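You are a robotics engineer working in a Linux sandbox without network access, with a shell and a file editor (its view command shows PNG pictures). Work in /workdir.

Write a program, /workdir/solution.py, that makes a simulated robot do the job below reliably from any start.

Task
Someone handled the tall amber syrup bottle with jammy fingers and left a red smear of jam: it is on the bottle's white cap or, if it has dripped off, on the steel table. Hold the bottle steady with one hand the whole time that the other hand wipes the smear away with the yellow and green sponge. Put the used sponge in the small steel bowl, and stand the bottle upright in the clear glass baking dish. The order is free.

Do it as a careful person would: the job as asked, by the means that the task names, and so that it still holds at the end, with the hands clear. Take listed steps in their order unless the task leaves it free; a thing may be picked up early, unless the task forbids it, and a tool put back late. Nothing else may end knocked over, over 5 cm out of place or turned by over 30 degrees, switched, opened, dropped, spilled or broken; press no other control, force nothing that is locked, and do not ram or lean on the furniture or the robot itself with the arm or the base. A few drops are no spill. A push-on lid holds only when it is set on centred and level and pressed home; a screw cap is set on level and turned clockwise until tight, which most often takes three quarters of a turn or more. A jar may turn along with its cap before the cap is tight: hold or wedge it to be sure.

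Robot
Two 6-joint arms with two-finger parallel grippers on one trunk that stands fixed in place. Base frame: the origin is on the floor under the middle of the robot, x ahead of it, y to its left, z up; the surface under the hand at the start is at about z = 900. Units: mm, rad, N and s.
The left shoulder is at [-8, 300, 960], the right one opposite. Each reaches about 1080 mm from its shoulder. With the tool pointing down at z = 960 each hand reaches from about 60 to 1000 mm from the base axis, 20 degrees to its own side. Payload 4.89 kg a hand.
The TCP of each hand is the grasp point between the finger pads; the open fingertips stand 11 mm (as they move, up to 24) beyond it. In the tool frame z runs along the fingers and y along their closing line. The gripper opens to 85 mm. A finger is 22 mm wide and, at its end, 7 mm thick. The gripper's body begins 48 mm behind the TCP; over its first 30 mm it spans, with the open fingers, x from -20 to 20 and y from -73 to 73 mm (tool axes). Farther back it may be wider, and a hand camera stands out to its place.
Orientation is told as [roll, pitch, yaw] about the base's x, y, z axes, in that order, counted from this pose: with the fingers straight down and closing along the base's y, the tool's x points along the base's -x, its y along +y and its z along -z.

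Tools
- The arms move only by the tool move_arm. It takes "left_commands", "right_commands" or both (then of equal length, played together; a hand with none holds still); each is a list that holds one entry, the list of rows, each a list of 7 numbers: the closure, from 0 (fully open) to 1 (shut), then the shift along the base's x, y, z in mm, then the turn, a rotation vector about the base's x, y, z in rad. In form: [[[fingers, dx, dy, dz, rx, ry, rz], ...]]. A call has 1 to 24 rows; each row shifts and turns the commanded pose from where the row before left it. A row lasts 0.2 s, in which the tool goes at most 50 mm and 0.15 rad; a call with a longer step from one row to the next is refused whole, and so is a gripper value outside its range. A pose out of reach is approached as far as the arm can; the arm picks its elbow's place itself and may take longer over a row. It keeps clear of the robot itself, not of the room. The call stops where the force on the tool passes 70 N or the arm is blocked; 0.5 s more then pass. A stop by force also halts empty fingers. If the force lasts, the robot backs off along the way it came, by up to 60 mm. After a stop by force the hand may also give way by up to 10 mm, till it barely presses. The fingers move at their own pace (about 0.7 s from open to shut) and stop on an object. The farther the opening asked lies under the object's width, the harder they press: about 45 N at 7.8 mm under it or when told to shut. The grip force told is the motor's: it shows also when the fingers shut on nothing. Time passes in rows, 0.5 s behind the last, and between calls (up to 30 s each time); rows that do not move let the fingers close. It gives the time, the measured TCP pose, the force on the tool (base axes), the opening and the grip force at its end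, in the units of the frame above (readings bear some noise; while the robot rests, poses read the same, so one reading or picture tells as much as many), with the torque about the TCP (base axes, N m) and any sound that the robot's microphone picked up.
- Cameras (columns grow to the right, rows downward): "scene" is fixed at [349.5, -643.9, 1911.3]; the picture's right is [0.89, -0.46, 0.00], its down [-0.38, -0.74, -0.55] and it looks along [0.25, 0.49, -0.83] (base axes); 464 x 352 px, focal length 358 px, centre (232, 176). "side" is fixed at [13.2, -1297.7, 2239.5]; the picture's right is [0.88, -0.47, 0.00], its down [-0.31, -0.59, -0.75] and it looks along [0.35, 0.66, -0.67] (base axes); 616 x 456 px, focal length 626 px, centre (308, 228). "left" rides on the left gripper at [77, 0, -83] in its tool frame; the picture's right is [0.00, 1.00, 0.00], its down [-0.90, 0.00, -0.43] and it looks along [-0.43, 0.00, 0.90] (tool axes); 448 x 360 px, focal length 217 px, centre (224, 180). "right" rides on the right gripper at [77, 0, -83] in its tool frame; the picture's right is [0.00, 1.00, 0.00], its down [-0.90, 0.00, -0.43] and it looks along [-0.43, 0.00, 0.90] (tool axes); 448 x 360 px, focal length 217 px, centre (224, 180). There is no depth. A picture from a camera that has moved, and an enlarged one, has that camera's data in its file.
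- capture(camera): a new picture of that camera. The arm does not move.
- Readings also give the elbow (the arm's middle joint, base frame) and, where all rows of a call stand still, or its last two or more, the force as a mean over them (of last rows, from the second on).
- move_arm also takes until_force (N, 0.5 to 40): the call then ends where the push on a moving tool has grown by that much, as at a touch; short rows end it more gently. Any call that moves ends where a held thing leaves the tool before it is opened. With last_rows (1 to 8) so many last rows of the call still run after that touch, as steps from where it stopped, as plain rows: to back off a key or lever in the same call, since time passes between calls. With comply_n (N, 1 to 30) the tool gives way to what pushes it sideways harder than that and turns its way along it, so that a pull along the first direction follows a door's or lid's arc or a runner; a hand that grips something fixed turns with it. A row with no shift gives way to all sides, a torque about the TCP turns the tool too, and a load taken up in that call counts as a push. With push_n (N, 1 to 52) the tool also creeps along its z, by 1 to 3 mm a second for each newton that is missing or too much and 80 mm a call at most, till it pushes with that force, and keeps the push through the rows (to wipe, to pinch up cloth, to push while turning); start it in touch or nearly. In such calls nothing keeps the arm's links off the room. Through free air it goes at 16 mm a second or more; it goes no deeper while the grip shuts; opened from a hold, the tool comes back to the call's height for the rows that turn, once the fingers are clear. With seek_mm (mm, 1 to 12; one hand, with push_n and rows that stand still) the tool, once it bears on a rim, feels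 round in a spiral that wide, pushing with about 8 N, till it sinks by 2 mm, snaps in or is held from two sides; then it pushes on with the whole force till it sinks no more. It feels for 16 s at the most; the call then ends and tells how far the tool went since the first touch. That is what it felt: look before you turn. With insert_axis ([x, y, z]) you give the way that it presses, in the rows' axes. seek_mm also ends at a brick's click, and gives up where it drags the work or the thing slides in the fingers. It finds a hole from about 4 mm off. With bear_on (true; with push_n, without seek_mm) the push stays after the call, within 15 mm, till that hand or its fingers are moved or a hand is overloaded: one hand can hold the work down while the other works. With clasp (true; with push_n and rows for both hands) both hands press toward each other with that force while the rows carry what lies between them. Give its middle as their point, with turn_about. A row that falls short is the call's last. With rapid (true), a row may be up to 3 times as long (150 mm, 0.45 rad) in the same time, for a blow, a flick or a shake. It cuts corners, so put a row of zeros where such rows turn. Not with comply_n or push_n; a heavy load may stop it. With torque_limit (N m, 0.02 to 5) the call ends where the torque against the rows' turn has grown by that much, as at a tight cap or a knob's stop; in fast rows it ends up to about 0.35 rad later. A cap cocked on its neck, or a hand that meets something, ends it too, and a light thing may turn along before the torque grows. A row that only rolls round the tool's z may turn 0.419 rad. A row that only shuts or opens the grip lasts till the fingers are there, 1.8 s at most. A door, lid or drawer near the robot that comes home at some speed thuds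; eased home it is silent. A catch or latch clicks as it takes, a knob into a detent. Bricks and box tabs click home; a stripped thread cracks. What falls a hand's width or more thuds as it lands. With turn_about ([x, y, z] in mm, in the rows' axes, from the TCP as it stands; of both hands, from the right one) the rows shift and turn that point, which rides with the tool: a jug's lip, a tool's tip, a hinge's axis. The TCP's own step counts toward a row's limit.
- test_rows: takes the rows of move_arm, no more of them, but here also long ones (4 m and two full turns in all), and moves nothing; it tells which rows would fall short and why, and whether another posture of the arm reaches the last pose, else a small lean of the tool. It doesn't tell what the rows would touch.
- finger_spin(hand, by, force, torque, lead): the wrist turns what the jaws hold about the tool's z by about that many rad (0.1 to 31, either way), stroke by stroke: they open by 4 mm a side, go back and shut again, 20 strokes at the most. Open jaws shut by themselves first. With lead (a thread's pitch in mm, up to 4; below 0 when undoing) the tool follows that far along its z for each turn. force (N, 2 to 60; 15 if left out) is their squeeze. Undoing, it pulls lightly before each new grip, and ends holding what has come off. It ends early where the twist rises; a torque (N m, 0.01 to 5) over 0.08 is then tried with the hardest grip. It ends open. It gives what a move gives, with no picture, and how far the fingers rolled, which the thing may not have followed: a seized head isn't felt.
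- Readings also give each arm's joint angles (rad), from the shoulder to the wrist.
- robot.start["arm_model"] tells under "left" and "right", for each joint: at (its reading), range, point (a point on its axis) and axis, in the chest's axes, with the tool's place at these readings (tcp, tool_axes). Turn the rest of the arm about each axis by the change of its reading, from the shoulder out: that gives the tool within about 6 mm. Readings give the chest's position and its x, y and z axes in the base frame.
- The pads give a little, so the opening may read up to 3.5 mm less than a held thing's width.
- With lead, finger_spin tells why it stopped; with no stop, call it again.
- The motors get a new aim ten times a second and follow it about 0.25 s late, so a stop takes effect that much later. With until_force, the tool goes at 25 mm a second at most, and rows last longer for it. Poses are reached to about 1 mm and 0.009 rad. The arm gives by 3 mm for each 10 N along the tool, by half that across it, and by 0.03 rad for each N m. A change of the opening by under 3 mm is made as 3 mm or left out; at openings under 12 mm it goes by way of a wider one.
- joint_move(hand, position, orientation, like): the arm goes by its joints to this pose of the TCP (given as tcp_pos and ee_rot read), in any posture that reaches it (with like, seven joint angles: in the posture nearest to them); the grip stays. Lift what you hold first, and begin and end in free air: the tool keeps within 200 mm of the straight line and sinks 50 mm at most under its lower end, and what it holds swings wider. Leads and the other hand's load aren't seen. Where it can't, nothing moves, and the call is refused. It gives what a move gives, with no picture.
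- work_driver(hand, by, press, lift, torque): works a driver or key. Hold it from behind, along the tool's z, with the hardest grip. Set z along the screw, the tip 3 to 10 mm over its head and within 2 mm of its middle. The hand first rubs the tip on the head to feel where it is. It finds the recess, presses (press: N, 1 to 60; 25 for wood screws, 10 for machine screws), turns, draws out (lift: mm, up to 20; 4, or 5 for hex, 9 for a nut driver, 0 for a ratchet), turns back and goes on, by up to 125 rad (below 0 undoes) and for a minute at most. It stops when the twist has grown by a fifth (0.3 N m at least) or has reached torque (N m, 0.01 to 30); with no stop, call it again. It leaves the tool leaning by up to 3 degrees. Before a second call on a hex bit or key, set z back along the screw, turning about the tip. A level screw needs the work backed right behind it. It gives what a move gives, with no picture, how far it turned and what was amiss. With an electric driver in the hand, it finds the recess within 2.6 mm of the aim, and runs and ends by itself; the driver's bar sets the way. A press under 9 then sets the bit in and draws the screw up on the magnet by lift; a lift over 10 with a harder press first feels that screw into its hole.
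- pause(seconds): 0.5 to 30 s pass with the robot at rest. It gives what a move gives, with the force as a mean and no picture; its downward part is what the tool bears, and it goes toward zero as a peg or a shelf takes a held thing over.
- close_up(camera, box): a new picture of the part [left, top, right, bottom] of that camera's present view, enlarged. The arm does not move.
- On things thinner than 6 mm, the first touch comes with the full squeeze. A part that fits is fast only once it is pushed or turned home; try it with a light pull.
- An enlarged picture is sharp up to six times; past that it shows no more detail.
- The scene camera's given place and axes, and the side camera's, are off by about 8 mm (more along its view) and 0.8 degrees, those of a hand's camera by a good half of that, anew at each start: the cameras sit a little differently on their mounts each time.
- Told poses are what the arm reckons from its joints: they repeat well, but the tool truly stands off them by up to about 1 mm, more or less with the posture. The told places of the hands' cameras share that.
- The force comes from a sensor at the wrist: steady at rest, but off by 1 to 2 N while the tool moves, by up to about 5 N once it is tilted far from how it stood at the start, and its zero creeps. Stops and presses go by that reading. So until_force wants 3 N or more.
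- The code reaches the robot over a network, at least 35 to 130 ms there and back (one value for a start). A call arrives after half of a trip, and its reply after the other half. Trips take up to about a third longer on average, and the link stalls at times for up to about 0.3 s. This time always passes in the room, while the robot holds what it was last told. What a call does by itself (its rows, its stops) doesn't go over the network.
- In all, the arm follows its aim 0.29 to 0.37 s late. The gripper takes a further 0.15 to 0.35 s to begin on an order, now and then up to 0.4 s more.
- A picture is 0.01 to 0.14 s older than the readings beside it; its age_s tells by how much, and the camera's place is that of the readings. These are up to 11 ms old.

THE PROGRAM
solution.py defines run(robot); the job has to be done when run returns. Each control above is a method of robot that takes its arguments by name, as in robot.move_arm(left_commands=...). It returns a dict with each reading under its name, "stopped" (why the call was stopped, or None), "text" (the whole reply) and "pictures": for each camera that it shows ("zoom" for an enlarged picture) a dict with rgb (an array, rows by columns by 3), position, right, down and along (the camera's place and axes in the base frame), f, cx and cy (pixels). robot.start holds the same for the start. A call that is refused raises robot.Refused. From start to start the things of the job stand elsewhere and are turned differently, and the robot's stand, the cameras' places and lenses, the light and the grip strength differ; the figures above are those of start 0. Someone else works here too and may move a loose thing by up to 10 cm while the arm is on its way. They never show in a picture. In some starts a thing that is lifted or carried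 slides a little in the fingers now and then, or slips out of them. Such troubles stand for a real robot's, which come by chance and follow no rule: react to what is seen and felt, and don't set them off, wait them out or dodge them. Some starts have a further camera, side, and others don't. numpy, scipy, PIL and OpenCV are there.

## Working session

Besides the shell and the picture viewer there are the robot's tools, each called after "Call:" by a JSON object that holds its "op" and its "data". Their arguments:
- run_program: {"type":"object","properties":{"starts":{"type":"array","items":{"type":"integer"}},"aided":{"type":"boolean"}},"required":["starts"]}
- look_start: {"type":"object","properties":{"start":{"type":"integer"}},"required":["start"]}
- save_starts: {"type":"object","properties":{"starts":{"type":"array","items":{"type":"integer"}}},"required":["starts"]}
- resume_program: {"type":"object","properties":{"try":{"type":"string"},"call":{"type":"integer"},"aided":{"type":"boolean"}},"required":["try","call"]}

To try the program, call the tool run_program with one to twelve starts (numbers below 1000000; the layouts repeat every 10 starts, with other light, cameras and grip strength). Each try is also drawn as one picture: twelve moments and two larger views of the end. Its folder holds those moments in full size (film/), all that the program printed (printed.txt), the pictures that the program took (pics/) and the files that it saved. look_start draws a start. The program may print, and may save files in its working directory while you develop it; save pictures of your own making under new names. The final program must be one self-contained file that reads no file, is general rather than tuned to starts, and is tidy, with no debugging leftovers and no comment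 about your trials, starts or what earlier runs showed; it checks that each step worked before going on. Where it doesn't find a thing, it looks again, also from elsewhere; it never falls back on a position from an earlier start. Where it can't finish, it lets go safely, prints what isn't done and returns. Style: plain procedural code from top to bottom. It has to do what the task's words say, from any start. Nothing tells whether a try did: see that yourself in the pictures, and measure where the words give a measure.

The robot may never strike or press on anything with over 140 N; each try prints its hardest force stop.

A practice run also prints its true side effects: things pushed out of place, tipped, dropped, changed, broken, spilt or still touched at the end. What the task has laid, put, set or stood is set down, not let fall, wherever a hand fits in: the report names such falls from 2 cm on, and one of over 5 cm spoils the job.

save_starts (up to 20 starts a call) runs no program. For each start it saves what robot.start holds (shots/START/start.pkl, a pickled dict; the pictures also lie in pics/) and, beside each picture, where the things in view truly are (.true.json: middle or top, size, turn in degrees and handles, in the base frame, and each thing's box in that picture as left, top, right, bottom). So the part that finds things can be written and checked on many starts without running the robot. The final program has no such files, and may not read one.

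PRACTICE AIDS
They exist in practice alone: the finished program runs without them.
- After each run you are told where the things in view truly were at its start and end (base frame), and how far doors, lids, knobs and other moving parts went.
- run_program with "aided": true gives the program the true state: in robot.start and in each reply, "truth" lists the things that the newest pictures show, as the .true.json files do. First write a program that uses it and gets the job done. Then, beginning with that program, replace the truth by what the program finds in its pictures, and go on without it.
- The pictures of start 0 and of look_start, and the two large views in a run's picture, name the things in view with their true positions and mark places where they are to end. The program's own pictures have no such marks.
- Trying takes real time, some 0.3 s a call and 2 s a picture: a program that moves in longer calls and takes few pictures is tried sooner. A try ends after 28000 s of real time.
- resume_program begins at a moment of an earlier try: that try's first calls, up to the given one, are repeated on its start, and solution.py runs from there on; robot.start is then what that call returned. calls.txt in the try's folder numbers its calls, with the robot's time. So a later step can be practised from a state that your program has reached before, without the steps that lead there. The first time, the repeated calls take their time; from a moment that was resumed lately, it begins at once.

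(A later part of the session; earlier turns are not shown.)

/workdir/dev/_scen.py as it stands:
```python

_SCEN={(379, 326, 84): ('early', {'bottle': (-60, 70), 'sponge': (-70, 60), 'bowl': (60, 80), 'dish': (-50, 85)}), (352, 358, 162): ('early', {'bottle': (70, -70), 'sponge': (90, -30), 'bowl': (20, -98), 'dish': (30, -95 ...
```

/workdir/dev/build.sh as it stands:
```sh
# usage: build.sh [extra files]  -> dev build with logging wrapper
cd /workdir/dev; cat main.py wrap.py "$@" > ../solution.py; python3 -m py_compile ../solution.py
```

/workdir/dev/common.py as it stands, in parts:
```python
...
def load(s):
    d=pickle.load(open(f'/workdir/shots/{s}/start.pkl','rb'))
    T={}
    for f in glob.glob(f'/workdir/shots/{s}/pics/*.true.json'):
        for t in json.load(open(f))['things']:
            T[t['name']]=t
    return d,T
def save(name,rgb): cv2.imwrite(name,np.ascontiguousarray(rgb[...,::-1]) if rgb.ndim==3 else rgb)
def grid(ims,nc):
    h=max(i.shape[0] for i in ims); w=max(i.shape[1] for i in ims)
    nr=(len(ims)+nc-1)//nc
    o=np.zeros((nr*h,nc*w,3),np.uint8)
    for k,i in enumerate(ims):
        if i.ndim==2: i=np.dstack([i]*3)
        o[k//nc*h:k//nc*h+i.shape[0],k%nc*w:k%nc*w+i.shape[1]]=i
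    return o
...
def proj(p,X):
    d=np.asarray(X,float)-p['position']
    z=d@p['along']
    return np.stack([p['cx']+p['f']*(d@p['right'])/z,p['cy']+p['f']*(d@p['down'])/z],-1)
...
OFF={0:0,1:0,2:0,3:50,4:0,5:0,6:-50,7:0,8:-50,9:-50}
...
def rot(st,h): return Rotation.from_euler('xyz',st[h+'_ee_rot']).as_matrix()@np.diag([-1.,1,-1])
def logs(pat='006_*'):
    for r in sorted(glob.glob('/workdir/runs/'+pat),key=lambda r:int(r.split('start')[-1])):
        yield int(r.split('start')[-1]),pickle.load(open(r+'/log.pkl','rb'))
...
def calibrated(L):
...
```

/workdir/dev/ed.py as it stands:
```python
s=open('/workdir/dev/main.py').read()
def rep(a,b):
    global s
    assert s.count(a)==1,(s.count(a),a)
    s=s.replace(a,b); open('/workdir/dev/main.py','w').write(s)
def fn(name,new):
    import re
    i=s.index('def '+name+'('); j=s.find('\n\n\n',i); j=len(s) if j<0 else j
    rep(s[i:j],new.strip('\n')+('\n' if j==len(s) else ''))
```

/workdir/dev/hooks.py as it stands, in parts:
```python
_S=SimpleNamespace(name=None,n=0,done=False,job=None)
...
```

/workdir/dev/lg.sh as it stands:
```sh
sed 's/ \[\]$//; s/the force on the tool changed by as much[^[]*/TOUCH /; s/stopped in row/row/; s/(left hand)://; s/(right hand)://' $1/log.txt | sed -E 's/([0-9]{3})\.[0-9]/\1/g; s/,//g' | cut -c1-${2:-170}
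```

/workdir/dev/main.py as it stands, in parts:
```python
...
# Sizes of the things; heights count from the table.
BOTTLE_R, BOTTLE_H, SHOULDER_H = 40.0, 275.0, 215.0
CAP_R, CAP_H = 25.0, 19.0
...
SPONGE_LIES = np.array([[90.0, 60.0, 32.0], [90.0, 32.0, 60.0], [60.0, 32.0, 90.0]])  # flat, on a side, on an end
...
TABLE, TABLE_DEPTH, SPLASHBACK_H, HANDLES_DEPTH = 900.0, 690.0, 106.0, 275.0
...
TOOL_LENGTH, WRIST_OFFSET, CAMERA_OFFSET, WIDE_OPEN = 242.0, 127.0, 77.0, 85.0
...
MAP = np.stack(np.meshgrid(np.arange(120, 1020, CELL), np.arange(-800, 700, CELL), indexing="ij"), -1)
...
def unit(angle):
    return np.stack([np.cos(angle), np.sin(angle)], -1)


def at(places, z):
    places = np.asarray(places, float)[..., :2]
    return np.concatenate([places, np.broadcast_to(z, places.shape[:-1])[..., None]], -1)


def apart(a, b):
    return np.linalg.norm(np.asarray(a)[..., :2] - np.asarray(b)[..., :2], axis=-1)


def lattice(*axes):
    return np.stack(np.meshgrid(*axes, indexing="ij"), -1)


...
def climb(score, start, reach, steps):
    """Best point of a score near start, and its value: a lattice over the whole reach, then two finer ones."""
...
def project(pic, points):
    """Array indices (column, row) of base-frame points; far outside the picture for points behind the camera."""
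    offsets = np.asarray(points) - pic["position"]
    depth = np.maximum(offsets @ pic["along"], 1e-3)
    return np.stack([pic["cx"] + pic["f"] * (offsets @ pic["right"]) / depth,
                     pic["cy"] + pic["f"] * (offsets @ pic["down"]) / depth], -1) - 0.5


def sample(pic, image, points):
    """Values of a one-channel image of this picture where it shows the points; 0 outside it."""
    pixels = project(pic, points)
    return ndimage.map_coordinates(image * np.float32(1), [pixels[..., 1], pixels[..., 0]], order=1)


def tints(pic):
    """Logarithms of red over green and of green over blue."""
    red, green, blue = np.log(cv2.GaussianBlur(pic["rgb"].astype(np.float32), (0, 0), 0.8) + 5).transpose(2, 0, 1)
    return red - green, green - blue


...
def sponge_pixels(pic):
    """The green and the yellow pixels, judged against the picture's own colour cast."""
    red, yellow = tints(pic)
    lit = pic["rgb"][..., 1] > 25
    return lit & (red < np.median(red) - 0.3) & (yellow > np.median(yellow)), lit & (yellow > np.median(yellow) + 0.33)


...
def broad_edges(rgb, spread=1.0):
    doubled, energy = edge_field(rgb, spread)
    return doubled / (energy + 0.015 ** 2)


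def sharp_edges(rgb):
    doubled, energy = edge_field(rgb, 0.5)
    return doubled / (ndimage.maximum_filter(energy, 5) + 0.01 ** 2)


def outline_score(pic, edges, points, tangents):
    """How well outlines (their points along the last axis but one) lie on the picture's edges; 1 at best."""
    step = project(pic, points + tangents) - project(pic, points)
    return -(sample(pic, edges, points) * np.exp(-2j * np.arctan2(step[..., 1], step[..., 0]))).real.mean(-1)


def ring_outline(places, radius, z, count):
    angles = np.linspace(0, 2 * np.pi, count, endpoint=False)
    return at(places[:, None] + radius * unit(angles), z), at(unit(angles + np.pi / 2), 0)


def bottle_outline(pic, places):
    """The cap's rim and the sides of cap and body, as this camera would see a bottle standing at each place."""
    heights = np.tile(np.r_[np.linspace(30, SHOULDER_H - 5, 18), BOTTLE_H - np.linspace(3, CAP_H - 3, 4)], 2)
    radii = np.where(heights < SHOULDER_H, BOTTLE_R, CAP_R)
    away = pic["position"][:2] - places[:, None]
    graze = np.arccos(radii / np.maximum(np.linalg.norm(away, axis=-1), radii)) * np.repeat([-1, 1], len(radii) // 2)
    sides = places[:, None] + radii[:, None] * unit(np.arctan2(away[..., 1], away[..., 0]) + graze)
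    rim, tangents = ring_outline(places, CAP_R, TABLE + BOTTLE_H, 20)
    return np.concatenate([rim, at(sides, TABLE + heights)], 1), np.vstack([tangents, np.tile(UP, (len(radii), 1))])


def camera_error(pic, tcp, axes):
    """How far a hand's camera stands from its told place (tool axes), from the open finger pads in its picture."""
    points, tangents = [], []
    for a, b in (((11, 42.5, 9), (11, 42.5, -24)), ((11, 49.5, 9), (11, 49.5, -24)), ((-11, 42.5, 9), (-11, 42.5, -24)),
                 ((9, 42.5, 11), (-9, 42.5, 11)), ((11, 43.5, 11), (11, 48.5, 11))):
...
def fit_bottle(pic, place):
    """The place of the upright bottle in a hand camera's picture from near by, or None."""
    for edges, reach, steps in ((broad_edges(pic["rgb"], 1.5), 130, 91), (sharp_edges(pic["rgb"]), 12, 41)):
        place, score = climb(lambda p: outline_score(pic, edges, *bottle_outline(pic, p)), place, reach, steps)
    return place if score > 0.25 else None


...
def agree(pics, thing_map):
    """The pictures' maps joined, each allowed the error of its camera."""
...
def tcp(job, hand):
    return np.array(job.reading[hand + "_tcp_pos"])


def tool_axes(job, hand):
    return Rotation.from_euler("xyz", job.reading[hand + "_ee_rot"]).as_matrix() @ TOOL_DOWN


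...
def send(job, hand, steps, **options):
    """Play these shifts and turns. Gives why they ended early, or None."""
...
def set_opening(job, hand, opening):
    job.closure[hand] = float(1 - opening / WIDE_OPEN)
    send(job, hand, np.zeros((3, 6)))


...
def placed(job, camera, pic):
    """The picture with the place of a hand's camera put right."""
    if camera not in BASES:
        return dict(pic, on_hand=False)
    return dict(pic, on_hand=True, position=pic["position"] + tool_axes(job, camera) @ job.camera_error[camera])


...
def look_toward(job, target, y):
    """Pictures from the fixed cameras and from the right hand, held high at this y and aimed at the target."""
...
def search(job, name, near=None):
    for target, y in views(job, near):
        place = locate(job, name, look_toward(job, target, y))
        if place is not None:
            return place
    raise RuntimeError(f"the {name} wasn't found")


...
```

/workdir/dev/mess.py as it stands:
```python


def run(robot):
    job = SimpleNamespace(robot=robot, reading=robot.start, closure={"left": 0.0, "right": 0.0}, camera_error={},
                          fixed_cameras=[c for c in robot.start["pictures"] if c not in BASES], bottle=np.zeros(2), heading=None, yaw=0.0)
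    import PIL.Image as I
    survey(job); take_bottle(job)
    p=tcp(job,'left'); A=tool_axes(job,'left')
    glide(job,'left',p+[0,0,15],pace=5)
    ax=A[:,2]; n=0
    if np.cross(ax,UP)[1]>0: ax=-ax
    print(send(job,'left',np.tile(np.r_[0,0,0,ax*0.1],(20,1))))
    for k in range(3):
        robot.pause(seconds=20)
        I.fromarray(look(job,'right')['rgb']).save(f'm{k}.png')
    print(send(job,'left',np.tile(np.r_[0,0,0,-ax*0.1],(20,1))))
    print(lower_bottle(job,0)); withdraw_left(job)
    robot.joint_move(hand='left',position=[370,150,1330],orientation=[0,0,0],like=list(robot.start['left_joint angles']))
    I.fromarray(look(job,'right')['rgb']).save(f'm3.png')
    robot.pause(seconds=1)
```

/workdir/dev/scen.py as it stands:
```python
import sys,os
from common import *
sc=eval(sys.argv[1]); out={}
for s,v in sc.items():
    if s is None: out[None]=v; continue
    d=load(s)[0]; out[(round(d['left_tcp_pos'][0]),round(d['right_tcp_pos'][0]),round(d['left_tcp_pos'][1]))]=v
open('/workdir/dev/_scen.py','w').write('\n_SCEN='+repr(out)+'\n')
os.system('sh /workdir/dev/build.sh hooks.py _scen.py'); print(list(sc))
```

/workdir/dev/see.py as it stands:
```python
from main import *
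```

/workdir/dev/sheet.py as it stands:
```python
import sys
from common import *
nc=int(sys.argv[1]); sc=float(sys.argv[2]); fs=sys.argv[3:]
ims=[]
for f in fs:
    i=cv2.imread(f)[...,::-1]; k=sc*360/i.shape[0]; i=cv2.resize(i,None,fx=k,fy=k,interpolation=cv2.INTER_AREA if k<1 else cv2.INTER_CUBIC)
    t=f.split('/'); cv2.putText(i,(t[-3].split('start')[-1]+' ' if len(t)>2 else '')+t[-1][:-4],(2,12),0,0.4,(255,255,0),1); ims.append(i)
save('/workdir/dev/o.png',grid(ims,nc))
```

View /workdir/dev/o.png

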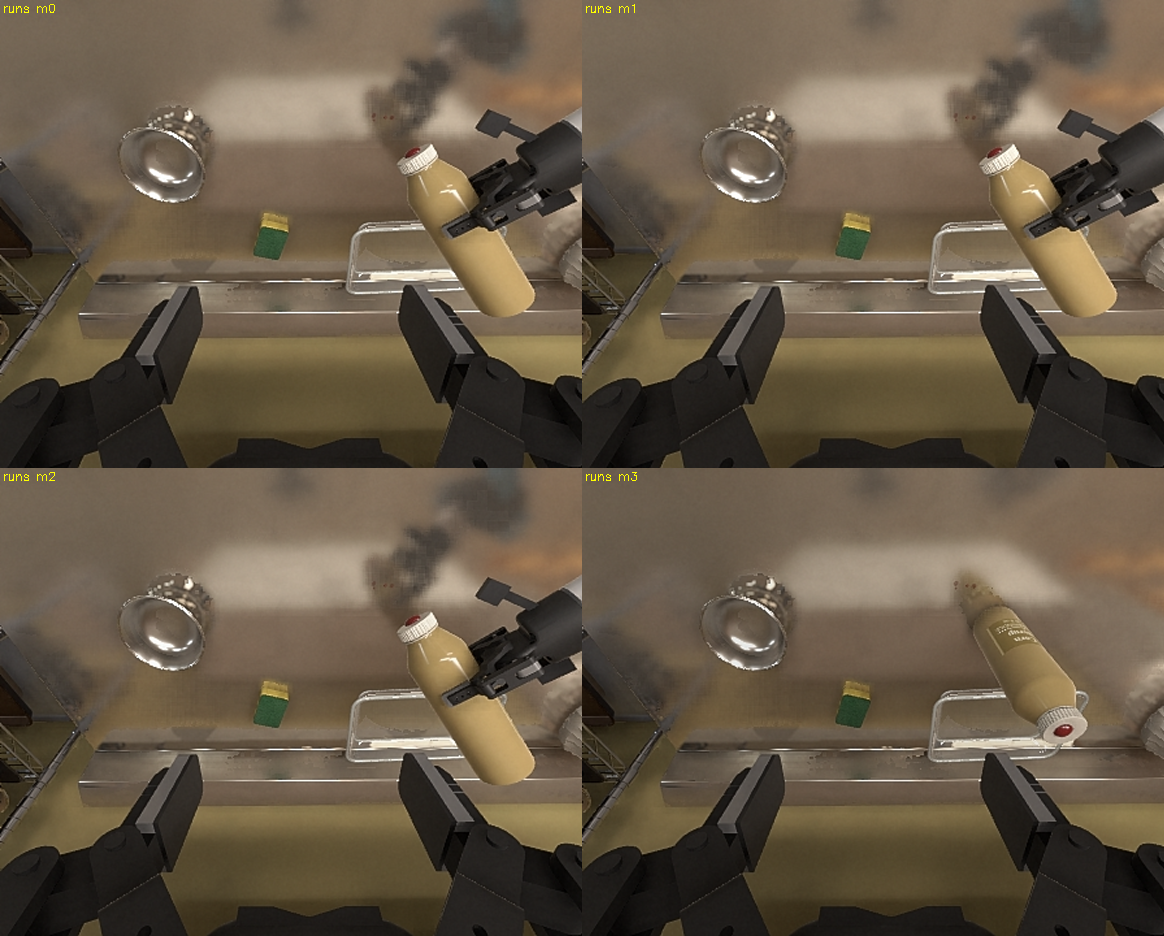

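```bash
cd /workdir/dev; python3 - <<'E'
s=open('mess.py').read()
s=s.replace("        robot.pause(seconds=20)\n","        print(send(job,'left',np.array([[0,0,d,0,0,0] for d in [60,0,-60,0]*5]),rapid=True))\n")
open('mess.py','w').write(s)
E
sh build.sh mess.py
```

```text
(no output)
```

Call:
{"op": "run_program", "data": {"starts": [0,4], "aided": true}}

```text
start 0: the program ran to its end; ended at 102 s after 58 calls; force stops 0; side effects: none; picture: runs/012_start0/film.png
truly, at the start (base frame, mm): corn syrup bottle middle [540.0, 0.0, 1037.0], turned -90.0 degrees; bench sponge middle [745.0, -285.0, 916.0]; prep bowl middle [528.0, -461.0, 930.0], turned 49.0 degrees; glass baking dish middle [789.0, 68.0, 928.0], turned 93.0 degrees
truly, at the end (base frame, mm): corn syrup bottle middle [541.0, -1.0, 1037.0], turned -90.0 degrees; bench sponge middle [745.0, -285.0, 916.0]; prep bowl middle [528.0, -461.0, 930.0], turned 49.0 degrees; glass baking dish middle [789.0, 68.0, 928.0], turned 93.0 degrees
None
None
None
None
None
-0.2999999999999545

start 4: the program ran to its end; ended at 102 s after 58 calls; force stops 0; side effects: none; picture: runs/012_start4/film.png
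truly, at the start (base frame, mm): corn syrup bottle middle [544.0, 35.0, 1037.0], turned -59.0 degrees; bench sponge middle [439.0, -115.0, 916.0]; prep bowl middle [731.0, -262.0, 930.0], turned -94.0 degrees; glass baking dish middle [677.0, 299.0, 928.0], turned 76.0 degrees
truly, at the end (base frame, mm): corn syrup bottle middle [544.0, 35.0, 1037.0], turned -60.0 degrees; bench sponge middle [439.0, -115.0, 916.0]; prep bowl middle [731.0, -262.0, 930.0], turned -94.0 degrees; glass baking dish middle [677.0, 299.0, 928.0], turned 76.0 degrees
None
None
None
None
None
-0.20000000000004547
```

```bash
cd /workdir/dev; python3 sheet.py 2 1.4 ../runs/012_start?/m3.png; tail -n2 ../runs/01[12]_*/calls.txt
```

```text
==> ../runs/011_start0/calls.txt <==
57 154.5 s capture
58 156.2 s pause

==> ../runs/012_start0/calls.txt <==
57 99.9 s capture
58 101.6 s pause

==> ../runs/012_start4/calls.txt <==
57 100.0 s capture
58 101.6 s pause
```

View /workdir/dev/o.png

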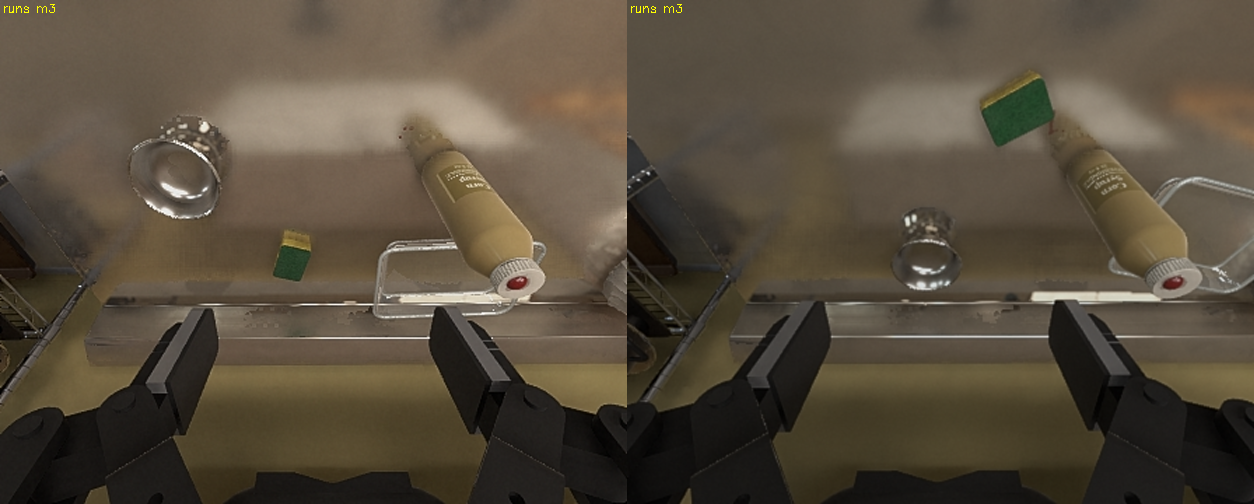

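```bash
cd /workdir/dev; cat >> hooks.py <<'E'
_setup0=_setup
def _setup(p):
    _setup0(p); g=globals()
    if _S.name=='table':
        pts=lattice(np.arange(-16,17,0.3),np.arange(-16,17,0.3)).reshape(-1,2)
        _S.jam=pts[(pts[:,0]/16)**2+(pts[:,1]/10)**2<1]+_S.args[0]
        g['jam_on_cap']=lambda *a: False
    if _S.name=='specks':
        sv=g['survey']
        def survey(job):
            job.fixed_cameras=['scene']; sv(job); job.table_jam=np.vstack([job.table_jam,[_S.args[0]]])
        g['survey']=survey
def _after(s,name,k,fs,r):
    if _S.name=='table':
        for c,p in r.get('pictures',{}).items():
            q=placed(_S.job,k['camera'],p) if k['camera'] in _S.job.camera_error else p
            uv=np.round(project(q,at(_S.jam,902))).astype(int); h,w=p['rgb'].shape[:2]
            uv=uv[(uv>=0).all(1)&(uv[:,0]<w)&(uv[:,1]<h)]
            g_,y_=sponge_pixels(p); ok=~(g_|y_|(p['rgb'].max(2)<55))[uv[:,1],uv[:,0]]
            p['rgb']=p['rgb'].copy(); p['rgb'][uv[ok,1],uv[ok,0]]=(115,25,28)
        if name=='move_arm' and 'push_n' in k and r['right_tcp_pos'][2]<945:
            d=at(_S.jam-r['right_tcp_pos'][:2],0)@tool_axes(_S.job,'right')
            _S.jam=_S.jam[(abs(d[:,0])>35)|(abs(d[:,1])>20)]; s.txt.append(f'   !! jam left {len(_S.jam)}')
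E
python3 scen.py "{0:('table',(545,-75)),1:('table',(480,10)),4:('table',(560,115)),6:('table',(570,0),'noside'),3:('late',dict(bowl=((-30,40),1))),5:('drop','right','wipe_cap','scrub',2),None:('specks',(470,-60))}"
```

```text
[0, 1, 4, 6, 3, 5, None]
```

Call:
{"op": "run_program", "data": {"starts": [0,1,4,6,3,5], "aided": true}}

```text
start 0: the program ran to its end; ended at 287 s after 176 calls; force stops 0; side effects: none; picture: runs/013_start0/film.png
truly, at the start (base frame, mm): corn syrup bottle middle [540.0, 0.0, 1037.0], turned -90.0 degrees; bench sponge middle [745.0, -285.0, 916.0]; prep bowl middle [528.0, -461.0, 930.0], turned 49.0 degrees; glass baking dish middle [789.0, 68.0, 928.0], turned 93.0 degrees
truly, at the end (base frame, mm): corn syrup bottle middle [790.0, 68.0, 1040.0], turned -74.0 degrees; bench sponge middle [525.0, -463.0, 939.0]; prep bowl middle [526.0, -461.0, 930.0], turned 49.0 degrees; glass baking dish middle [789.0, 68.0, 928.0], turned 93.0 degrees
truly, parts that move: wall cabinet right door turns from 0 (shut) to 100 (open) degrees: 0 at the start, 0 to 0 on the way, 0 at the end; steel table top drawer slides from 0 (shut) to 420 (open) mm: 0 at the start, 0 to 0 on the way, 0 at the end; steel table second drawer slides from 0 (shut) to 420 (open) mm: 0 at the start, 0 to 0 on the way, 0 at the end
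scenario table [(545, -75)]
Done: the smear is wiped away, the sponge lies in the bowl and the bottle stands in the dish.

start 1: the program ran to its end; ended at 284 s after 166 calls; force stops 0; side effects: none; picture: runs/013_start1/film.png
truly, at the start (base frame, mm): corn syrup bottle middle [555.0, -13.0, 1037.0], turned -40.0 degrees; bench sponge middle [649.0, -307.0, 916.0]; prep bowl middle [745.0, -158.0, 930.0], turned 173.0 degrees; glass baking dish middle [695.0, 266.0, 928.0], turned 178.0 degrees
truly, at the end (base frame, mm): corn syrup bottle middle [691.0, 268.0, 1040.0], turned -12.0 degrees; bench sponge middle [743.0, -157.0, 938.0]; prep bowl middle [744.0, -158.0, 930.0], turned 173.0 degrees; glass baking dish middle [695.0, 266.0, 928.0], turned 178.0 degrees; coffee filter pack middle [785.0, 535.0, 964.0], turned 0.0 degrees
truly, parts that move: wall cabinet right door turns from 0 (shut) to 100 (open) degrees: 0 at the start, 0 to 0 on the way, 0 at the end
scenario table [(480, 10)]
Done: the smear is wiped away, the sponge lies in the bowl and the bottle stands in the dish.

start 4: the program ran to its end; ended at 331 s after 194 calls; force stops 0; side effects: none; picture: runs/013_start4/film.png
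truly, at the start (base frame, mm): corn syrup bottle middle [544.0, 35.0, 1037.0], turned -59.0 degrees; bench sponge middle [439.0, -115.0, 916.0]; prep bowl middle [731.0, -262.0, 930.0], turned -94.0 degrees; glass baking dish middle [677.0, 299.0, 928.0], turned 76.0 degrees
truly, at the end (base frame, mm): corn syrup bottle middle [672.0, 295.0, 1040.0], turned -33.0 degrees; bench sponge middle [730.0, -261.0, 938.0]; prep bowl middle [731.0, -262.0, 930.0], turned -94.0 degrees; glass baking dish middle [677.0, 299.0, 928.0], turned 76.0 degrees
truly, parts that move: wall cabinet right door turns from 0 (shut) to 100 (open) degrees: 0 at the start, 0 to 0 on the way, 0 at the end
scenario table [(560, 115)]
Done: the smear is wiped away, the sponge lies in the bowl and the bottle stands in the dish.

start 6: the program ran to its end; ended at 347 s after 203 calls; force stops 0; side effects: none; picture: runs/013_start6/film.png
truly, at the start (base frame, mm): corn syrup bottle middle [489.0, -19.0, 1037.0], turned 142.0 degrees; bench sponge middle [345.0, -197.0, 916.0]; prep bowl middle [573.0, -303.0, 930.0], turned 114.0 degrees; glass baking dish middle [734.0, 223.0, 928.0], turned -101.0 degrees
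truly, at the end (base frame, mm): corn syrup bottle middle [729.0, 224.0, 1040.0], turned 173.0 degrees; bench sponge middle [572.0, -302.0, 937.0]; prep bowl middle [573.0, -303.0, 930.0], turned 114.0 degrees; glass baking dish middle [734.0, 223.0, 928.0], turned -101.0 degrees; coffee filter pack middle [735.0, 535.0, 964.0], turned 0.0 degrees
truly, parts that move: wall cabinet right door turns from 0 (shut) to 100 (open) degrees: 0 at the start, 0 to 0 on the way, 0 at the end
scenario table [(570, 0), 'noside']
Done: the smear is wiped away, the sponge lies in the bowl and the bottle stands in the dish.

start 3: the program ran to its end; ended at 265 s after 163 calls; force stops 0; side effects: none; picture: runs/013_start3/film.png
truly, at the start (base frame, mm): corn syrup bottle middle [607.0, 4.0, 1037.0], turned -14.0 degrees; bench sponge middle [578.0, -264.0, 916.0]; prep bowl middle [849.0, -218.0, 930.0], turned -75.0 degrees; glass baking dish middle [733.0, 280.0, 928.0], turned -5.0 degrees
truly, at the end (base frame, mm): corn syrup bottle middle [735.0, 286.0, 1040.0], turned 10.0 degrees; bench sponge middle [848.0, -216.0, 938.0]; prep bowl middle [848.0, -218.0, 930.0], turned -75.0 degrees; glass baking dish middle [733.0, 280.0, 928.0], turned -5.0 degrees; coffee filter pack middle [835.0, 535.0, 964.0], turned 0.0 degrees
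truly, parts that move: wall cabinet right door turns from 0 (shut) to 100 (open) degrees: 0 at the start, 0 to 0 on the way, 0 at the end
scenario late [{'bowl': ((-30, 40), 1)}]
Done: the smear is wiped away, the sponge lies in the bowl and the bottle stands in the dish.

start 5: the program ran to its end; ended at 256 s after 197 calls; force stops 0; side effects: none; picture: runs/013_start5/film.png
truly, at the start (base frame, mm): corn syrup bottle middle [537.0, -18.0, 1037.0], turned 57.0 degrees; bench sponge middle [804.0, -233.0, 916.0]; prep bowl middle [672.0, -480.0, 930.0], turned -47.0 degrees; glass baking dish middle [654.0, 249.0, 928.0], turned 156.0 degrees
truly, at the end (base frame, mm): corn syrup bottle middle [654.0, 245.0, 1040.0], turned 84.0 degrees; bench sponge middle [652.0, 243.0, 1194.0]; prep bowl middle [672.0, -480.0, 930.0], turned -47.0 degrees; glass baking dish middle [654.0, 249.0, 928.0], turned 156.0 degrees
truly, parts that move: wall cabinet right door turns from 0 (shut) to 100 (open) degrees: 0 at the start, 0 to 0 on the way, 0 at the end
scenario drop ['right', 'wipe_cap', 'scrub', 2]
Not done: wiping the smear away (there is no free place for the bottle).
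Not done: putting the sponge in the bowl (there is no free place for the bottle).
Not done: standing the bottle in the dish (the bottle couldn't be gripped).
```

Call:
{"op": "resume_program", "data": {"try": "012_start0", "call": 58, "aided": true}}

```text
start 0: the program ran to its end; ended at 462 s after 195 calls; force stops 0; side effects: none; picture: runs/014_start0/film.png
truly, at the start (base frame, mm): corn syrup bottle middle [540.0, 0.0, 1037.0], turned -90.0 degrees; bench sponge middle [745.0, -285.0, 916.0]; prep bowl middle [528.0, -461.0, 930.0], turned 49.0 degrees; glass baking dish middle [789.0, 68.0, 928.0], turned 93.0 degrees
truly, at the end (base frame, mm): corn syrup bottle middle [795.0, 73.0, 1040.0], turned -74.0 degrees; bench sponge middle [524.0, -461.0, 940.0]; prep bowl middle [526.0, -461.0, 930.0], turned 50.0 degrees; glass baking dish middle [789.0, 68.0, 928.0], turned 93.0 degrees
truly, parts that move: wall cabinet right door turns from 0 (shut) to 100 (open) degrees: 0 at the start, 0 to 0 on the way, 0 at the end; steel table top drawer slides from 0 (shut) to 420 (open) mm: 0 at the start, 0 to 0 on the way, 0 at the end; steel table second drawer slides from 0 (shut) to 420 (open) mm: 0 at the start, 0 to 0 on the way, 0 at the end
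scenario specks [(470, -60)]
Done: the smear is wiped away, the sponge lies in the bowl and the bottle stands in the dish.
```

```bash
cd /workdir; for r in 013_start{0,1,4,6} 014_start0; do echo == $r; sh dev/lg.sh runs/$r 130 | grep -E "jam_on_table|jam left|make_room|lower_bottle l|leant|reach|blocked|scrub r row|None|cap_dirt" | tr -s ' ' | tr '\n' ';'; echo; done; sh dev/lg.sh runs/013_start5 150 | grep -A8 DROP; cd dev; python3 - <<'E'
from common import *
ims=[e[2]['rgb'] for e in pickle.load(open('../runs/014_start0/log.pkl','rb')) if e[0]=='wipe_table']
ims+=[e[2]['rgb'] for e in pickle.load(open('../runs/013_start5/log.pkl','rb')) if e[0]=='look_toward' and e[1]=='right'][1:2]
save('o.png',grid(ims,3))
E
```

```text
== 013_start0
 > jam_on_table (102 ([544 -75.5])); > jam_on_table (80 ([544 -75.7])); > make_room 0.0; > make_room -0.29;113 lower_bottle l row 21 TOUCH [484 50.7 1067] [3.7 0.5 -11.7] 78.3 44.3; > make_room 0.0; > jam_on_table (58 ([544 -75.1]));172 scrub r row 21 TOUCH [541 -76.0 936] [0.3 0.2 1.8] 41.6 7.2; !! jam left 0; !! jam left 0; !! jam left 0; !! jam left 0; > make_room 0.0; > jam_on_table (0 ''); > make_room 0.0; > make_room 0.0;275 lower_bottle l row 22 TOUCH [790 67.3 1070] [3.8 0.2 -9.9] 78.3 44.2;
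== 013_start1
 > jam_on_table (93 ([479 10.9])); > jam_on_table (81 ([480 9.5])); > make_room 0.0; > make_room 0.76;117 lower_bottle l row 22 TOUCH [658 75.2 1067] [1.1 -2.1 -5.8] 79.2 42.5; > make_room -0.8; > jam_on_table (62 ([479 9.9]));177 scrub r row 23 TOUCH [481 8.9 934] [0.8 -0.5 1.9] 41.9 7.2; !! jam left 0; !! jam left 0; !! jam left 0; !! jam left 0; > make_room -0.8; > jam_on_table (0 ''); > make_room 0.0;270 lower_bottle l row 22 TOUCH [690 268 1069] [-0.2 -1.3 -6.9] 79.2 42.8;
== 013_start4
 > jam_on_table (90 ([559 115])); > jam_on_table (82 ([558 113])); > make_room 0.0; > make_room -1.07;127 lower_bottle l row 22 TOUCH [354 -75.1 1066] [1.2 -1.6 -9.4] 78.8 41.6; > make_room 1.6; > jam_on_table (42 ([563 115]));194 scrub r row 23 TOUCH [561 114 935] [-0.6 0.3 2.7] 42.0 7.8; !! jam left 0; !! jam left 0; !! jam left 0; !! jam left 0; > make_room 1.6; > jam_on_table (0 ''); > make_room 0.0;318 lower_bottle l row 21 TOUCH [671 294 1070] [1.3 -1.0 -8.9] 78.8 41.6;
== 013_start6
 > jam_on_table (91 ([569 0.5])); > jam_on_table (88 ([570 -0.9])); > make_room 0.0; > make_room 1.26;105 lower_bottle l row 7 TOUCH [492 -19.8 1094] [2.8 -1.6 -7.0] 78.0 28.6;168 lower_bottle l row 22 TOUCH [456 74.5 1067] [3.6 -0.2 -7.9] 78.0 28.4; > make_room -1.6; > jam_on_table (61 ([569 0.2]));234 scrub r row 16 TOUCH [570 -0.2 934] [-0.2 0.9 1.4] 42.0 7.0; !! jam left 0; !! jam left 0; !! jam left 0; !! jam left 0; > make_room -1.6; > jam_on_table (0 ''); > make_room 0.0;333 lower_bottle l row 21 TOUCH [732 222 1073] [4.8 0.8 -4.2] 78.0 28.5;
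== 014_start0
 > jam_on_table (0 ''); > jam_on_table (0 ''); > make_room 0.0; > make_room -0.28; > cap_dirt (([540 -2.1]) 1793);240 scrub r row 21 TOUCH [538 -2.6 1212] [0.2 -0.3 1.1] 41.6 6.2; > cap_dirt (([540 -2.2]) 0);293 lower_bottle l row 22 TOUCH [535 75.1 1067] [5.1 0.5 -11.2] 78.8 44.3; > make_room -0.8; > jam_on_table (1 ([480. -92.]));348 scrub r row 9 TOUCH [482 -93.7 937] [-0.2 0.3 1.5] 41.6 6.4; > make_room 0.0; > jam_on_table (0 ''); > make_room 0.0; > make_room 0.0;448 lower_bottle l row 22 TOUCH [795 72.5 1069] [4.3 0.5 -9.9] 78.8 44.3;
   !! DROP
107 scrub r - [537 -17.8 1228] [0.4 -0.4 2.6] 40.5 0.6
108 scrub r - [537 -17.8 1248] [0.3 -0.6 -0.5] 40.0 0.1
112 travel r - [410 -229 1347] [0.8 -0.3 0.0] 40.0 0.1
   * sponge -> [536 -18.0 1191] 
116 travel r - [409 -100 1344] [0.8 -1.0 0.3] 40.0 0.1
   > locate sponge [813.  82.]
   > make_room  0.0
119 travel r - [408 -249 1344] [0.6 -0.5 0.0] 40.0 0.1
```

View /workdir/dev/o.png

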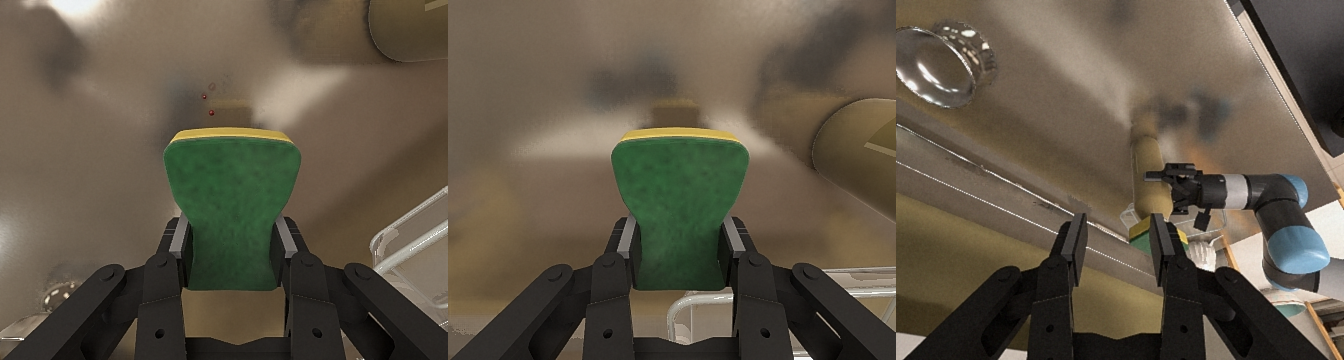

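```bash
cd /workdir/dev; python3 - <<'E'
from ed import *
fn('seek_lost_sponge','''
def seek_lost_sponge(job):
    near = tcp(job, "right")
    set_opening(job, "right", WIDE_OPEN)
    pic = look_toward(job, job.bottle, -230)[0]
    over_cap = at(job.bottle + lattice(*[np.arange(-30, 31, 5.0)] * 2), TABLE + BOTTLE_H + SPONGE_LIES[0, 2])
    return job.bottle if sample(pic, sponge_pixels(pic)[0], over_cap).mean() > 0.25 else search(job, "sponge", near)
''')
E
cat > t5.py <<'E'
from common import *
from see import *
from multiprocessing import Pool
def fb(pic, place):
    for edges, reach, steps in ((broad_edges(pic["rgb"], 1.5), 130, 91), (sharp_edges(pic["rgb"]), 12, 41)):
        place, score = climb(lambda p: outline_score(pic, edges, *bottle_outline(pic, p)), place, reach, steps)
    return place,score
def one(r):
    rng=np.random.default_rng(1); out=[]
    for p in calibrated(pickle.load(open(r+'/log.pkl','rb'))):
        if p['cam']=='left' and p['tag'] in('approach_bottle','stand_bottle'):
            c=np.array(p['T']['bottle']['centre'][:2]); t=np.array(p['st']['left_tcp_pos'])
            key=(p['tag'][:3],int(t[2]>1200),int(round(apart(c,t)/36)))
            a,sa=fb(p,c+100*unit(rng.uniform(0,6.3))); b,sb=fb(p,c+230*unit(rng.uniform(0,6.3)))
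            out.append((key,apart(a,c),sa,sb))
    return out
R=sum(Pool(6).map(one,glob.glob('/workdir/runs/009_*')+glob.glob('/workdir/runs/01[03]_start[0134678]')),[])
for k in sorted({r[0] for r in R}):
    A=np.array([r[1:] for r in R if r[0]==k]); print(k,len(A),'err max %.1f'%A[:,0].max(),'true min %.2f med %.2f'%(A[:,1].min(),np.median(A[:,1])),'false max %.2f p90 %.2f'%(A[:,2].max(),np.percentile(A[:,2],90)))
E
nproc; OMP_NUM_THREADS=1 python3 t5.py
```

```text
2
('app', 0, 1) 15 err max 4.4 true min 0.25 med 0.33 false max 0.20 p90 0.17
('app', 0, 2) 26 err max 15.3 true min 0.27 med 0.35 false max 0.23 p90 0.21
('app', 0, 3) 16 err max 5.3 true min 0.37 med 0.40 false max 0.32 p90 0.29
('app', 0, 4) 26 err max 8.2 true min 0.33 med 0.43 false max 0.32 p90 0.26
('app', 1, 1) 1 err max 0.2 true min 0.31 med 0.31 false max 0.12 p90 0.12
('app', 1, 4) 26 err max 5.1 true min 0.54 med 0.61 false max 0.32 p90 0.25
('app', 1, 7) 1 err max 4.2 true min 0.65 med 0.65 false max 0.22 p90 0.22
('sta', 1, 4) 20 err max 8.2 true min 0.44 med 0.53 false max 0.29 p90 0.19
```

```bash
cd /workdir/dev; cat > t6.py <<'E'
from common import *
from see import *
P=[]
for r in sorted(glob.glob('/workdir/runs/009_*')+glob.glob('/workdir/runs/01[03]_start[0134678]')):
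    for p in calibrated(pickle.load(open(r+'/log.pkl','rb'))):
        if p['cam']=='left' and p['tag'] in('approach_bottle','stand_bottle'):
            c=np.array(p['T']['bottle']['centre'][:2]); t=np.array(p['st']['left_tcp_pos'])
            p['key']=(p['tag'][:3],int(t[2]>1200),int(round(apart(c,t)/36))); p['c']=c; p['run']=r[-11:]; P.append(p)
pickle.dump(P,open('bp.pkl','wb'))
ims=[]
for k,idx in ((('app',0,1),[0,2,5,8]),(('app',0,2),[0,2,4,6]),(('app',0,4),[1,3]),(('sta',1,4),[1,5])):
    Q=[p for p in P if p['key']==k]
    for i in idx:
        p=Q[i]; im=p['rgb'].copy()
        for u in project(p,bottle_outline(p,p['c'][None])[0][0]): cv2.circle(im,tuple(np.round(u).astype(int).tolist()),1,(0,255,255),-1)
        ims.append(cv2.resize(im,None,fx=0.75,fy=0.75,interpolation=cv2.INTER_AREA))
save('o.png',grid(ims,4))
E
python3 t6.py
```

```text
(no output)
```

View /workdir/dev/o.png

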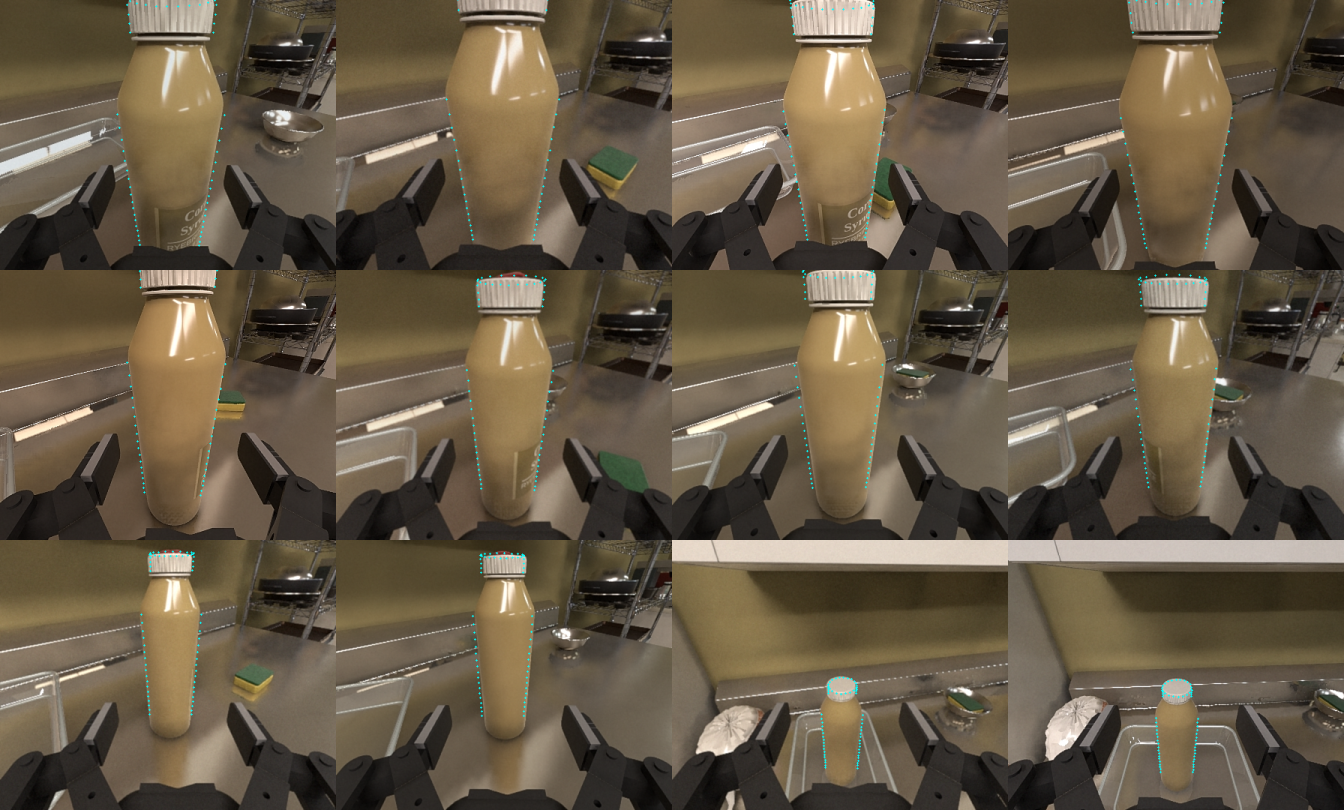

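```bash
cd /workdir/dev; cat > t7.py <<'E'
from common import *
from see import *
P=[p for p in pickle.load(open('bp.pkl','rb')) if p['key'][1]==0 and p['key'][2]<=3][:50]
def side_outline(pic, places, low, high, count):
    heights, radii = np.tile(np.linspace(low, high, count), (2, 1)).T
    slope = (high[1] - low[1]) / (high[0] - low[0])
    away = pic["position"] - at(places[:, None] + 0 * heights[:, None], TABLE + heights)
    graze = np.arccos(np.clip((radii + slope * away[..., 2]) / np.hypot(away[..., 0], away[..., 1]), -1, 1))
    out = unit(np.arctan2(away[..., 1], away[..., 0]) + graze * np.repeat([-1, 1], count))
    return at(places[:, None] + radii[:, None] * out, TABLE + heights), at(slope * out, 1.0)
E=[(p,sharp_edges(p['rgb']),fit_bottle(p,p['c'])) for p in P]; E=[e for e in E if e[2] is not None]
for h,s in [(60,0),(100,0),(140,0),(180,0),(205,0),(212,0),(220,-.5),(226,-.5),(232,-.5),(238,-.5),(244,-.5),(248,-.5),(260,0),(266,0),(272,0)]:
    rs=np.arange(15,44,0.25)
    sc=[np.mean([outline_score(p,e,*side_outline(p,c[None],(h-2,r-2*s),(h+2,r+2*s),4)) for p,e,c in E]) for r in rs]
    print(h,rs[np.argmax(sc)],round(max(sc),2))
E
python3 t7.py
```

```text
60 40.0 0.55
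100 40.25 0.66
140 40.0 0.68
180 40.0 0.51
205 39.75 0.49
212 39.75 0.5
220 38.25 0.45
226 35.5 0.41
232 32.5 0.41
238 29.25 0.46
244 26.25 0.48
248 24.25 0.47
260 25.25 0.33
266 25.0 0.56
272 25.0 0.35
```

```bash
cd /workdir/dev; python3 - <<'E'
from ed import *
fn('bottle_outline','''
def bottle_outline(pic, places):
    """The cap's rim and the sides of body, shoulder and cap, as this camera would see a bottle standing at each place."""
    heights = np.tile(np.r_[np.linspace(40, SHOULDER_H - 5, 16), np.linspace(SHOULDER_H + 7, SHOULDER_H + 32, 5),
                            BOTTLE_H - np.linspace(3, CAP_H - 3, 4)], 2)
    on_cap = heights > BOTTLE_H - CAP_H
    slopes = np.where((heights > SHOULDER_H) & ~on_cap, SHOULDER_SLOPE, 0)
    radii = np.where(on_cap, CAP_R, BOTTLE_R + slopes * (heights - SHOULDER_H))
    away, above = pic["position"][:2] - places[:, None], pic["position"][2] - TABLE - heights
    graze = np.arccos(np.clip((radii + slopes * above) / (np.linalg.norm(away, axis=-1) + 1e-6), -1, 1))
    outward = unit(np.arctan2(away[..., 1], away[..., 0]) + graze * np.repeat([-1, 1], len(radii) // 2))
    rim, tangents = ring_outline(places, CAP_R, TABLE + BOTTLE_H, 20)
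    return (np.concatenate([rim, at(places[:, None] + radii[:, None] * outward, TABLE + heights)], 1),
            np.concatenate([np.broadcast_to(tangents, rim.shape), at(slopes[:, None] * outward, 1.0)], 1))
''')
rep("BOTTLE_R, BOTTLE_H, SHOULDER_H = 40.0, 275.0, 215.0","BOTTLE_R, BOTTLE_H, SHOULDER_H, SHOULDER_SLOPE = 40.0, 275.0, 216.5, -0.5")
E
cat > t5.py <<'E'
from common import *
from see import *
from multiprocessing import Pool
def fb(pic, place):
    for edges, reach, steps in ((broad_edges(pic["rgb"], 1.5), 130, 91), (sharp_edges(pic["rgb"]), 20, 51)):
        place, score = climb(lambda p: outline_score(pic, edges, *bottle_outline(pic, p)), place, reach, steps)
    y=tints(pic)[1]
    v=sample(pic,y-np.median(y),at(np.tile(place,(10,1)),TABLE+np.linspace(130,SHOULDER_H,10)))
    vis=sample(pic,np.ones_like(y),bottle_outline(pic,place[None])[0]).mean()
    return place,score,score/vis
P=pickle.load(open('bp.pkl','rb'))
def one(i):
    rng=np.random.default_rng(i); p=P[i]; c=p['c']
    a,sa,va=fb(p,c+100*unit(rng.uniform(0,6.3))); b,sb,vb=fb(p,c+230*unit(rng.uniform(0,6.3)))
    e=at(a-c,0)@rot(p['st'],'left')
    return (p['key'],abs(e[1]),abs(e[2]),sa,sb,va,vb)
R=Pool(2).map(one,range(len(P)))
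for k in sorted({r[0] for r in R}):
    A=np.array([r[1:] for r in R if r[0]==k]); print(k,len(A),'err max lat %.1f depth %.1f'%tuple(A[:,:2].max(0)),'true min %.2f med %.2f'%(A[:,2].min(),np.median(A[:,2])),'false max %.2f'%(A[:,3].max()),'norm true min %.2f false max %.2f'%(A[:,4].min(),np.nanmax(A[:,5])))
E
OMP_NUM_THREADS=1 python3 t5.py
cat > t8.py <<'E'
from common import *
from see import *
for s,L in list(logs('009_*'))+list(logs('010_*')):
    C=calibrated(L); Q=[p for p in C if p['tag'] in('survey','<listcomp>')][2:]
    c=Q[-1]['T']['bottle']['centre']; o=[]
    for pics in (Q,[p for p in Q if p['cam'] in('right','scene')]):
        m=agree(pics,bottle_map); m*=MAP[...,0]<912+OFF[s%10]-35; near=apart(MAP,c)<60
        o.append('%.2f/%.2f e%.0f'%(m[near].max(),m[~near].max(),apart(MAP.reshape(-1,2)[m.argmax()],c)))
    print(s,len(Q),*o,end=' | ')
E
python3 t8.py
```

```text
('app', 0, 1) 15 err max lat 2.9 depth 15.9 true min 0.26 med 0.33 false max 0.30 norm true min 0.35 false max 0.59
('app', 0, 2) 26 err max lat 2.7 depth 4.0 true min 0.29 med 0.36 false max 0.26 norm true min 0.33 false max 0.51
('app', 0, 3) 16 err max lat 1.3 depth 5.1 true min 0.34 med 0.40 false max 0.26 norm true min 0.35 false max 0.45
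('app', 0, 4) 26 err max lat 3.5 depth 5.8 true min 0.32 med 0.45 false max 0.32 norm true min 0.32 false max 0.34
('app', 1, 1) 1 err max lat 0.2 depth 0.1 true min 0.28 med 0.28 false max 0.09 norm true min 0.35 false max 0.15
('app', 1, 4) 26 err max lat 4.8 depth 4.8 true min 0.50 med 0.57 false max 0.30 norm true min 0.50 false max 0.30
('app', 1, 7) 1 err max lat 1.1 depth 4.0 true min 0.57 med 0.57 false max 0.18 norm true min 0.57 false max 0.23
('sta', 1, 4) 20 err max lat 4.2 depth 9.0 true min 0.38 med 0.48 false max 0.25 norm true min 0.38 false max 0.28
9 4 1.28/0.56 e4 0.87/0.42 e1 | 11 4 1.26/0.48 e4 0.81/0.35 e2 | 13 4 1.16/0.39 e2 0.79/0.35 e6 | 14 4 1.21/0.45 e3 0.77/0.36 e8 | 15 4 1.21/0.49 e3 0.72/0.48 e2 | 16 4 1.33/0.44 e4 0.93/0.39 e4 | 18 4 1.19/0.37 e4 0.88/0.34 e4 | 20 4 1.20/0.44 e2 0.79/0.40 e4 | 0 4 1.23/0.59 e2 0.86/0.41 e4 | 1 3 1.14/0.42 e4 0.85/0.42 e3 | 3 4 1.11/0.53 e6 0.80/0.50 e4 | 4 4 1.19/0.44 e4 0.78/0.35 e1 | 5 4 1.25/0.42 e3 0.77/0.27 e1 | 6 4 1.30/0.52 e4 0.81/0.41 e4 | 7 4 1.29/0.36 e6 0.88/0.33 e6 | 8 4 1.24/0.59 e1 0.85/0.56 e3 | 
```

```bash
cd /workdir/dev; cat > t9.py <<'E'
from common import *
from see import *
from multiprocessing import Pool
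P=[p for p in pickle.load(open('bp.pkl','rb')) if p['key'] in(('app',0,1),('app',0,2))]
def one(i):
    p=P[i]; c=p['c']; A=rot(p['st'],'left'); t=np.array(p['st']['left_tcp_pos'])
    e=camera_error(p,t,A); q=dict(p,position=p['position']+A@e); out=[]
    for stages in ([(broad_edges(p["rgb"], 1.5), 130, 91), (sharp_edges(p["rgb"]), 12, 41)],[(broad_edges(p["rgb"], 1.5), 130, 91), (broad_edges(p["rgb"],0.7), 12, 41)]):
        place=c+[2,3]
        for edges, reach, steps in stages:
            place, score = climb(lambda x: outline_score(q, edges, *bottle_outline(q, x)), place, reach, steps)
            out+=[*(at(place-c,0)@A)[1:]]
    return p['run'],p['key'][2],e,np.array(out)[[0,1,2,3,6,7]]
R=Pool(2).map(one,range(len(P)))
for r in R:
    if abs(r[3][::2]).max()>1.6 or abs(r[3][1::2]).max()>3.5: print(*r)
for k in (1,2):
    A=np.array([r[3] for r in R if r[1]==k]); print(k,A.mean(0),A.std(0))
E
OMP_NUM_THREADS=1 python3 t9.py
```

```text
009_start13 2 [0.8 1.2 0.5] [-0.7  4.4 -0.9 -0.3 -0.8  1.7]
009_start15 2 [ 0.6 -1.5 -0.8] [ 0.6  5.8  0.7 -1.1  0.8  1.4]
009_start15 2 [ 0.6 -1.7 -1. ] [ 1.4  4.   1.  -1.2  0.9  1.8]
/009_start9 2 [-0.6 -0.3 -0.5] [0.3 0.4 0.1 0.5 0.2 3.8]
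/010_start0 2 [-0.9  0.7 -2.3] [ 1.   4.9  0.2 -0.5  0.7  4.2]
/010_start4 2 [-0.4  0.7  2.5] [0.8 6.  1.  1.2 1.1 2.5]
/010_start6 1 [ 0.6  0.1 -0.3] [-0.2  3.6  1.3  3.7  0.1  3.3]
/010_start8 2 [-0.3  0.9  0.1] [0.4 4.5 1.1 0.6 0.6 3.7]
/013_start0 2 [-0.2  0.6  0.3] [ 0.6  5.8 -0.1 -0.5  0.4  6.1]
/013_start4 2 [-1.2  0.9  0.1] [ 0.8  4.   1.3 -1.8  1.2  2. ]
/013_start6 2 [-0.1  0.7 -0.2] [0.1 2.5 0.9 3.6 0.  2.8]
/013_start6 1 [-0.6  0.7 -0.5] [-0.4  3.8  0.8  3.1 -0.1  2.7]
/013_start6 1 [-0.3  0.5  0.2] [-0.7  5.4 -0.4  0.1 -0.3  4.6]
1 [0.3 1.5 0.4 0.5 0.2 1.1] [0.5 1.6 0.5 1.3 0.4 1.4]
2 [ 0.3  2.4  0.3 -0.2  0.3  1.6] [0.5 2.1 0.6 1.  0.5 1.9]
```

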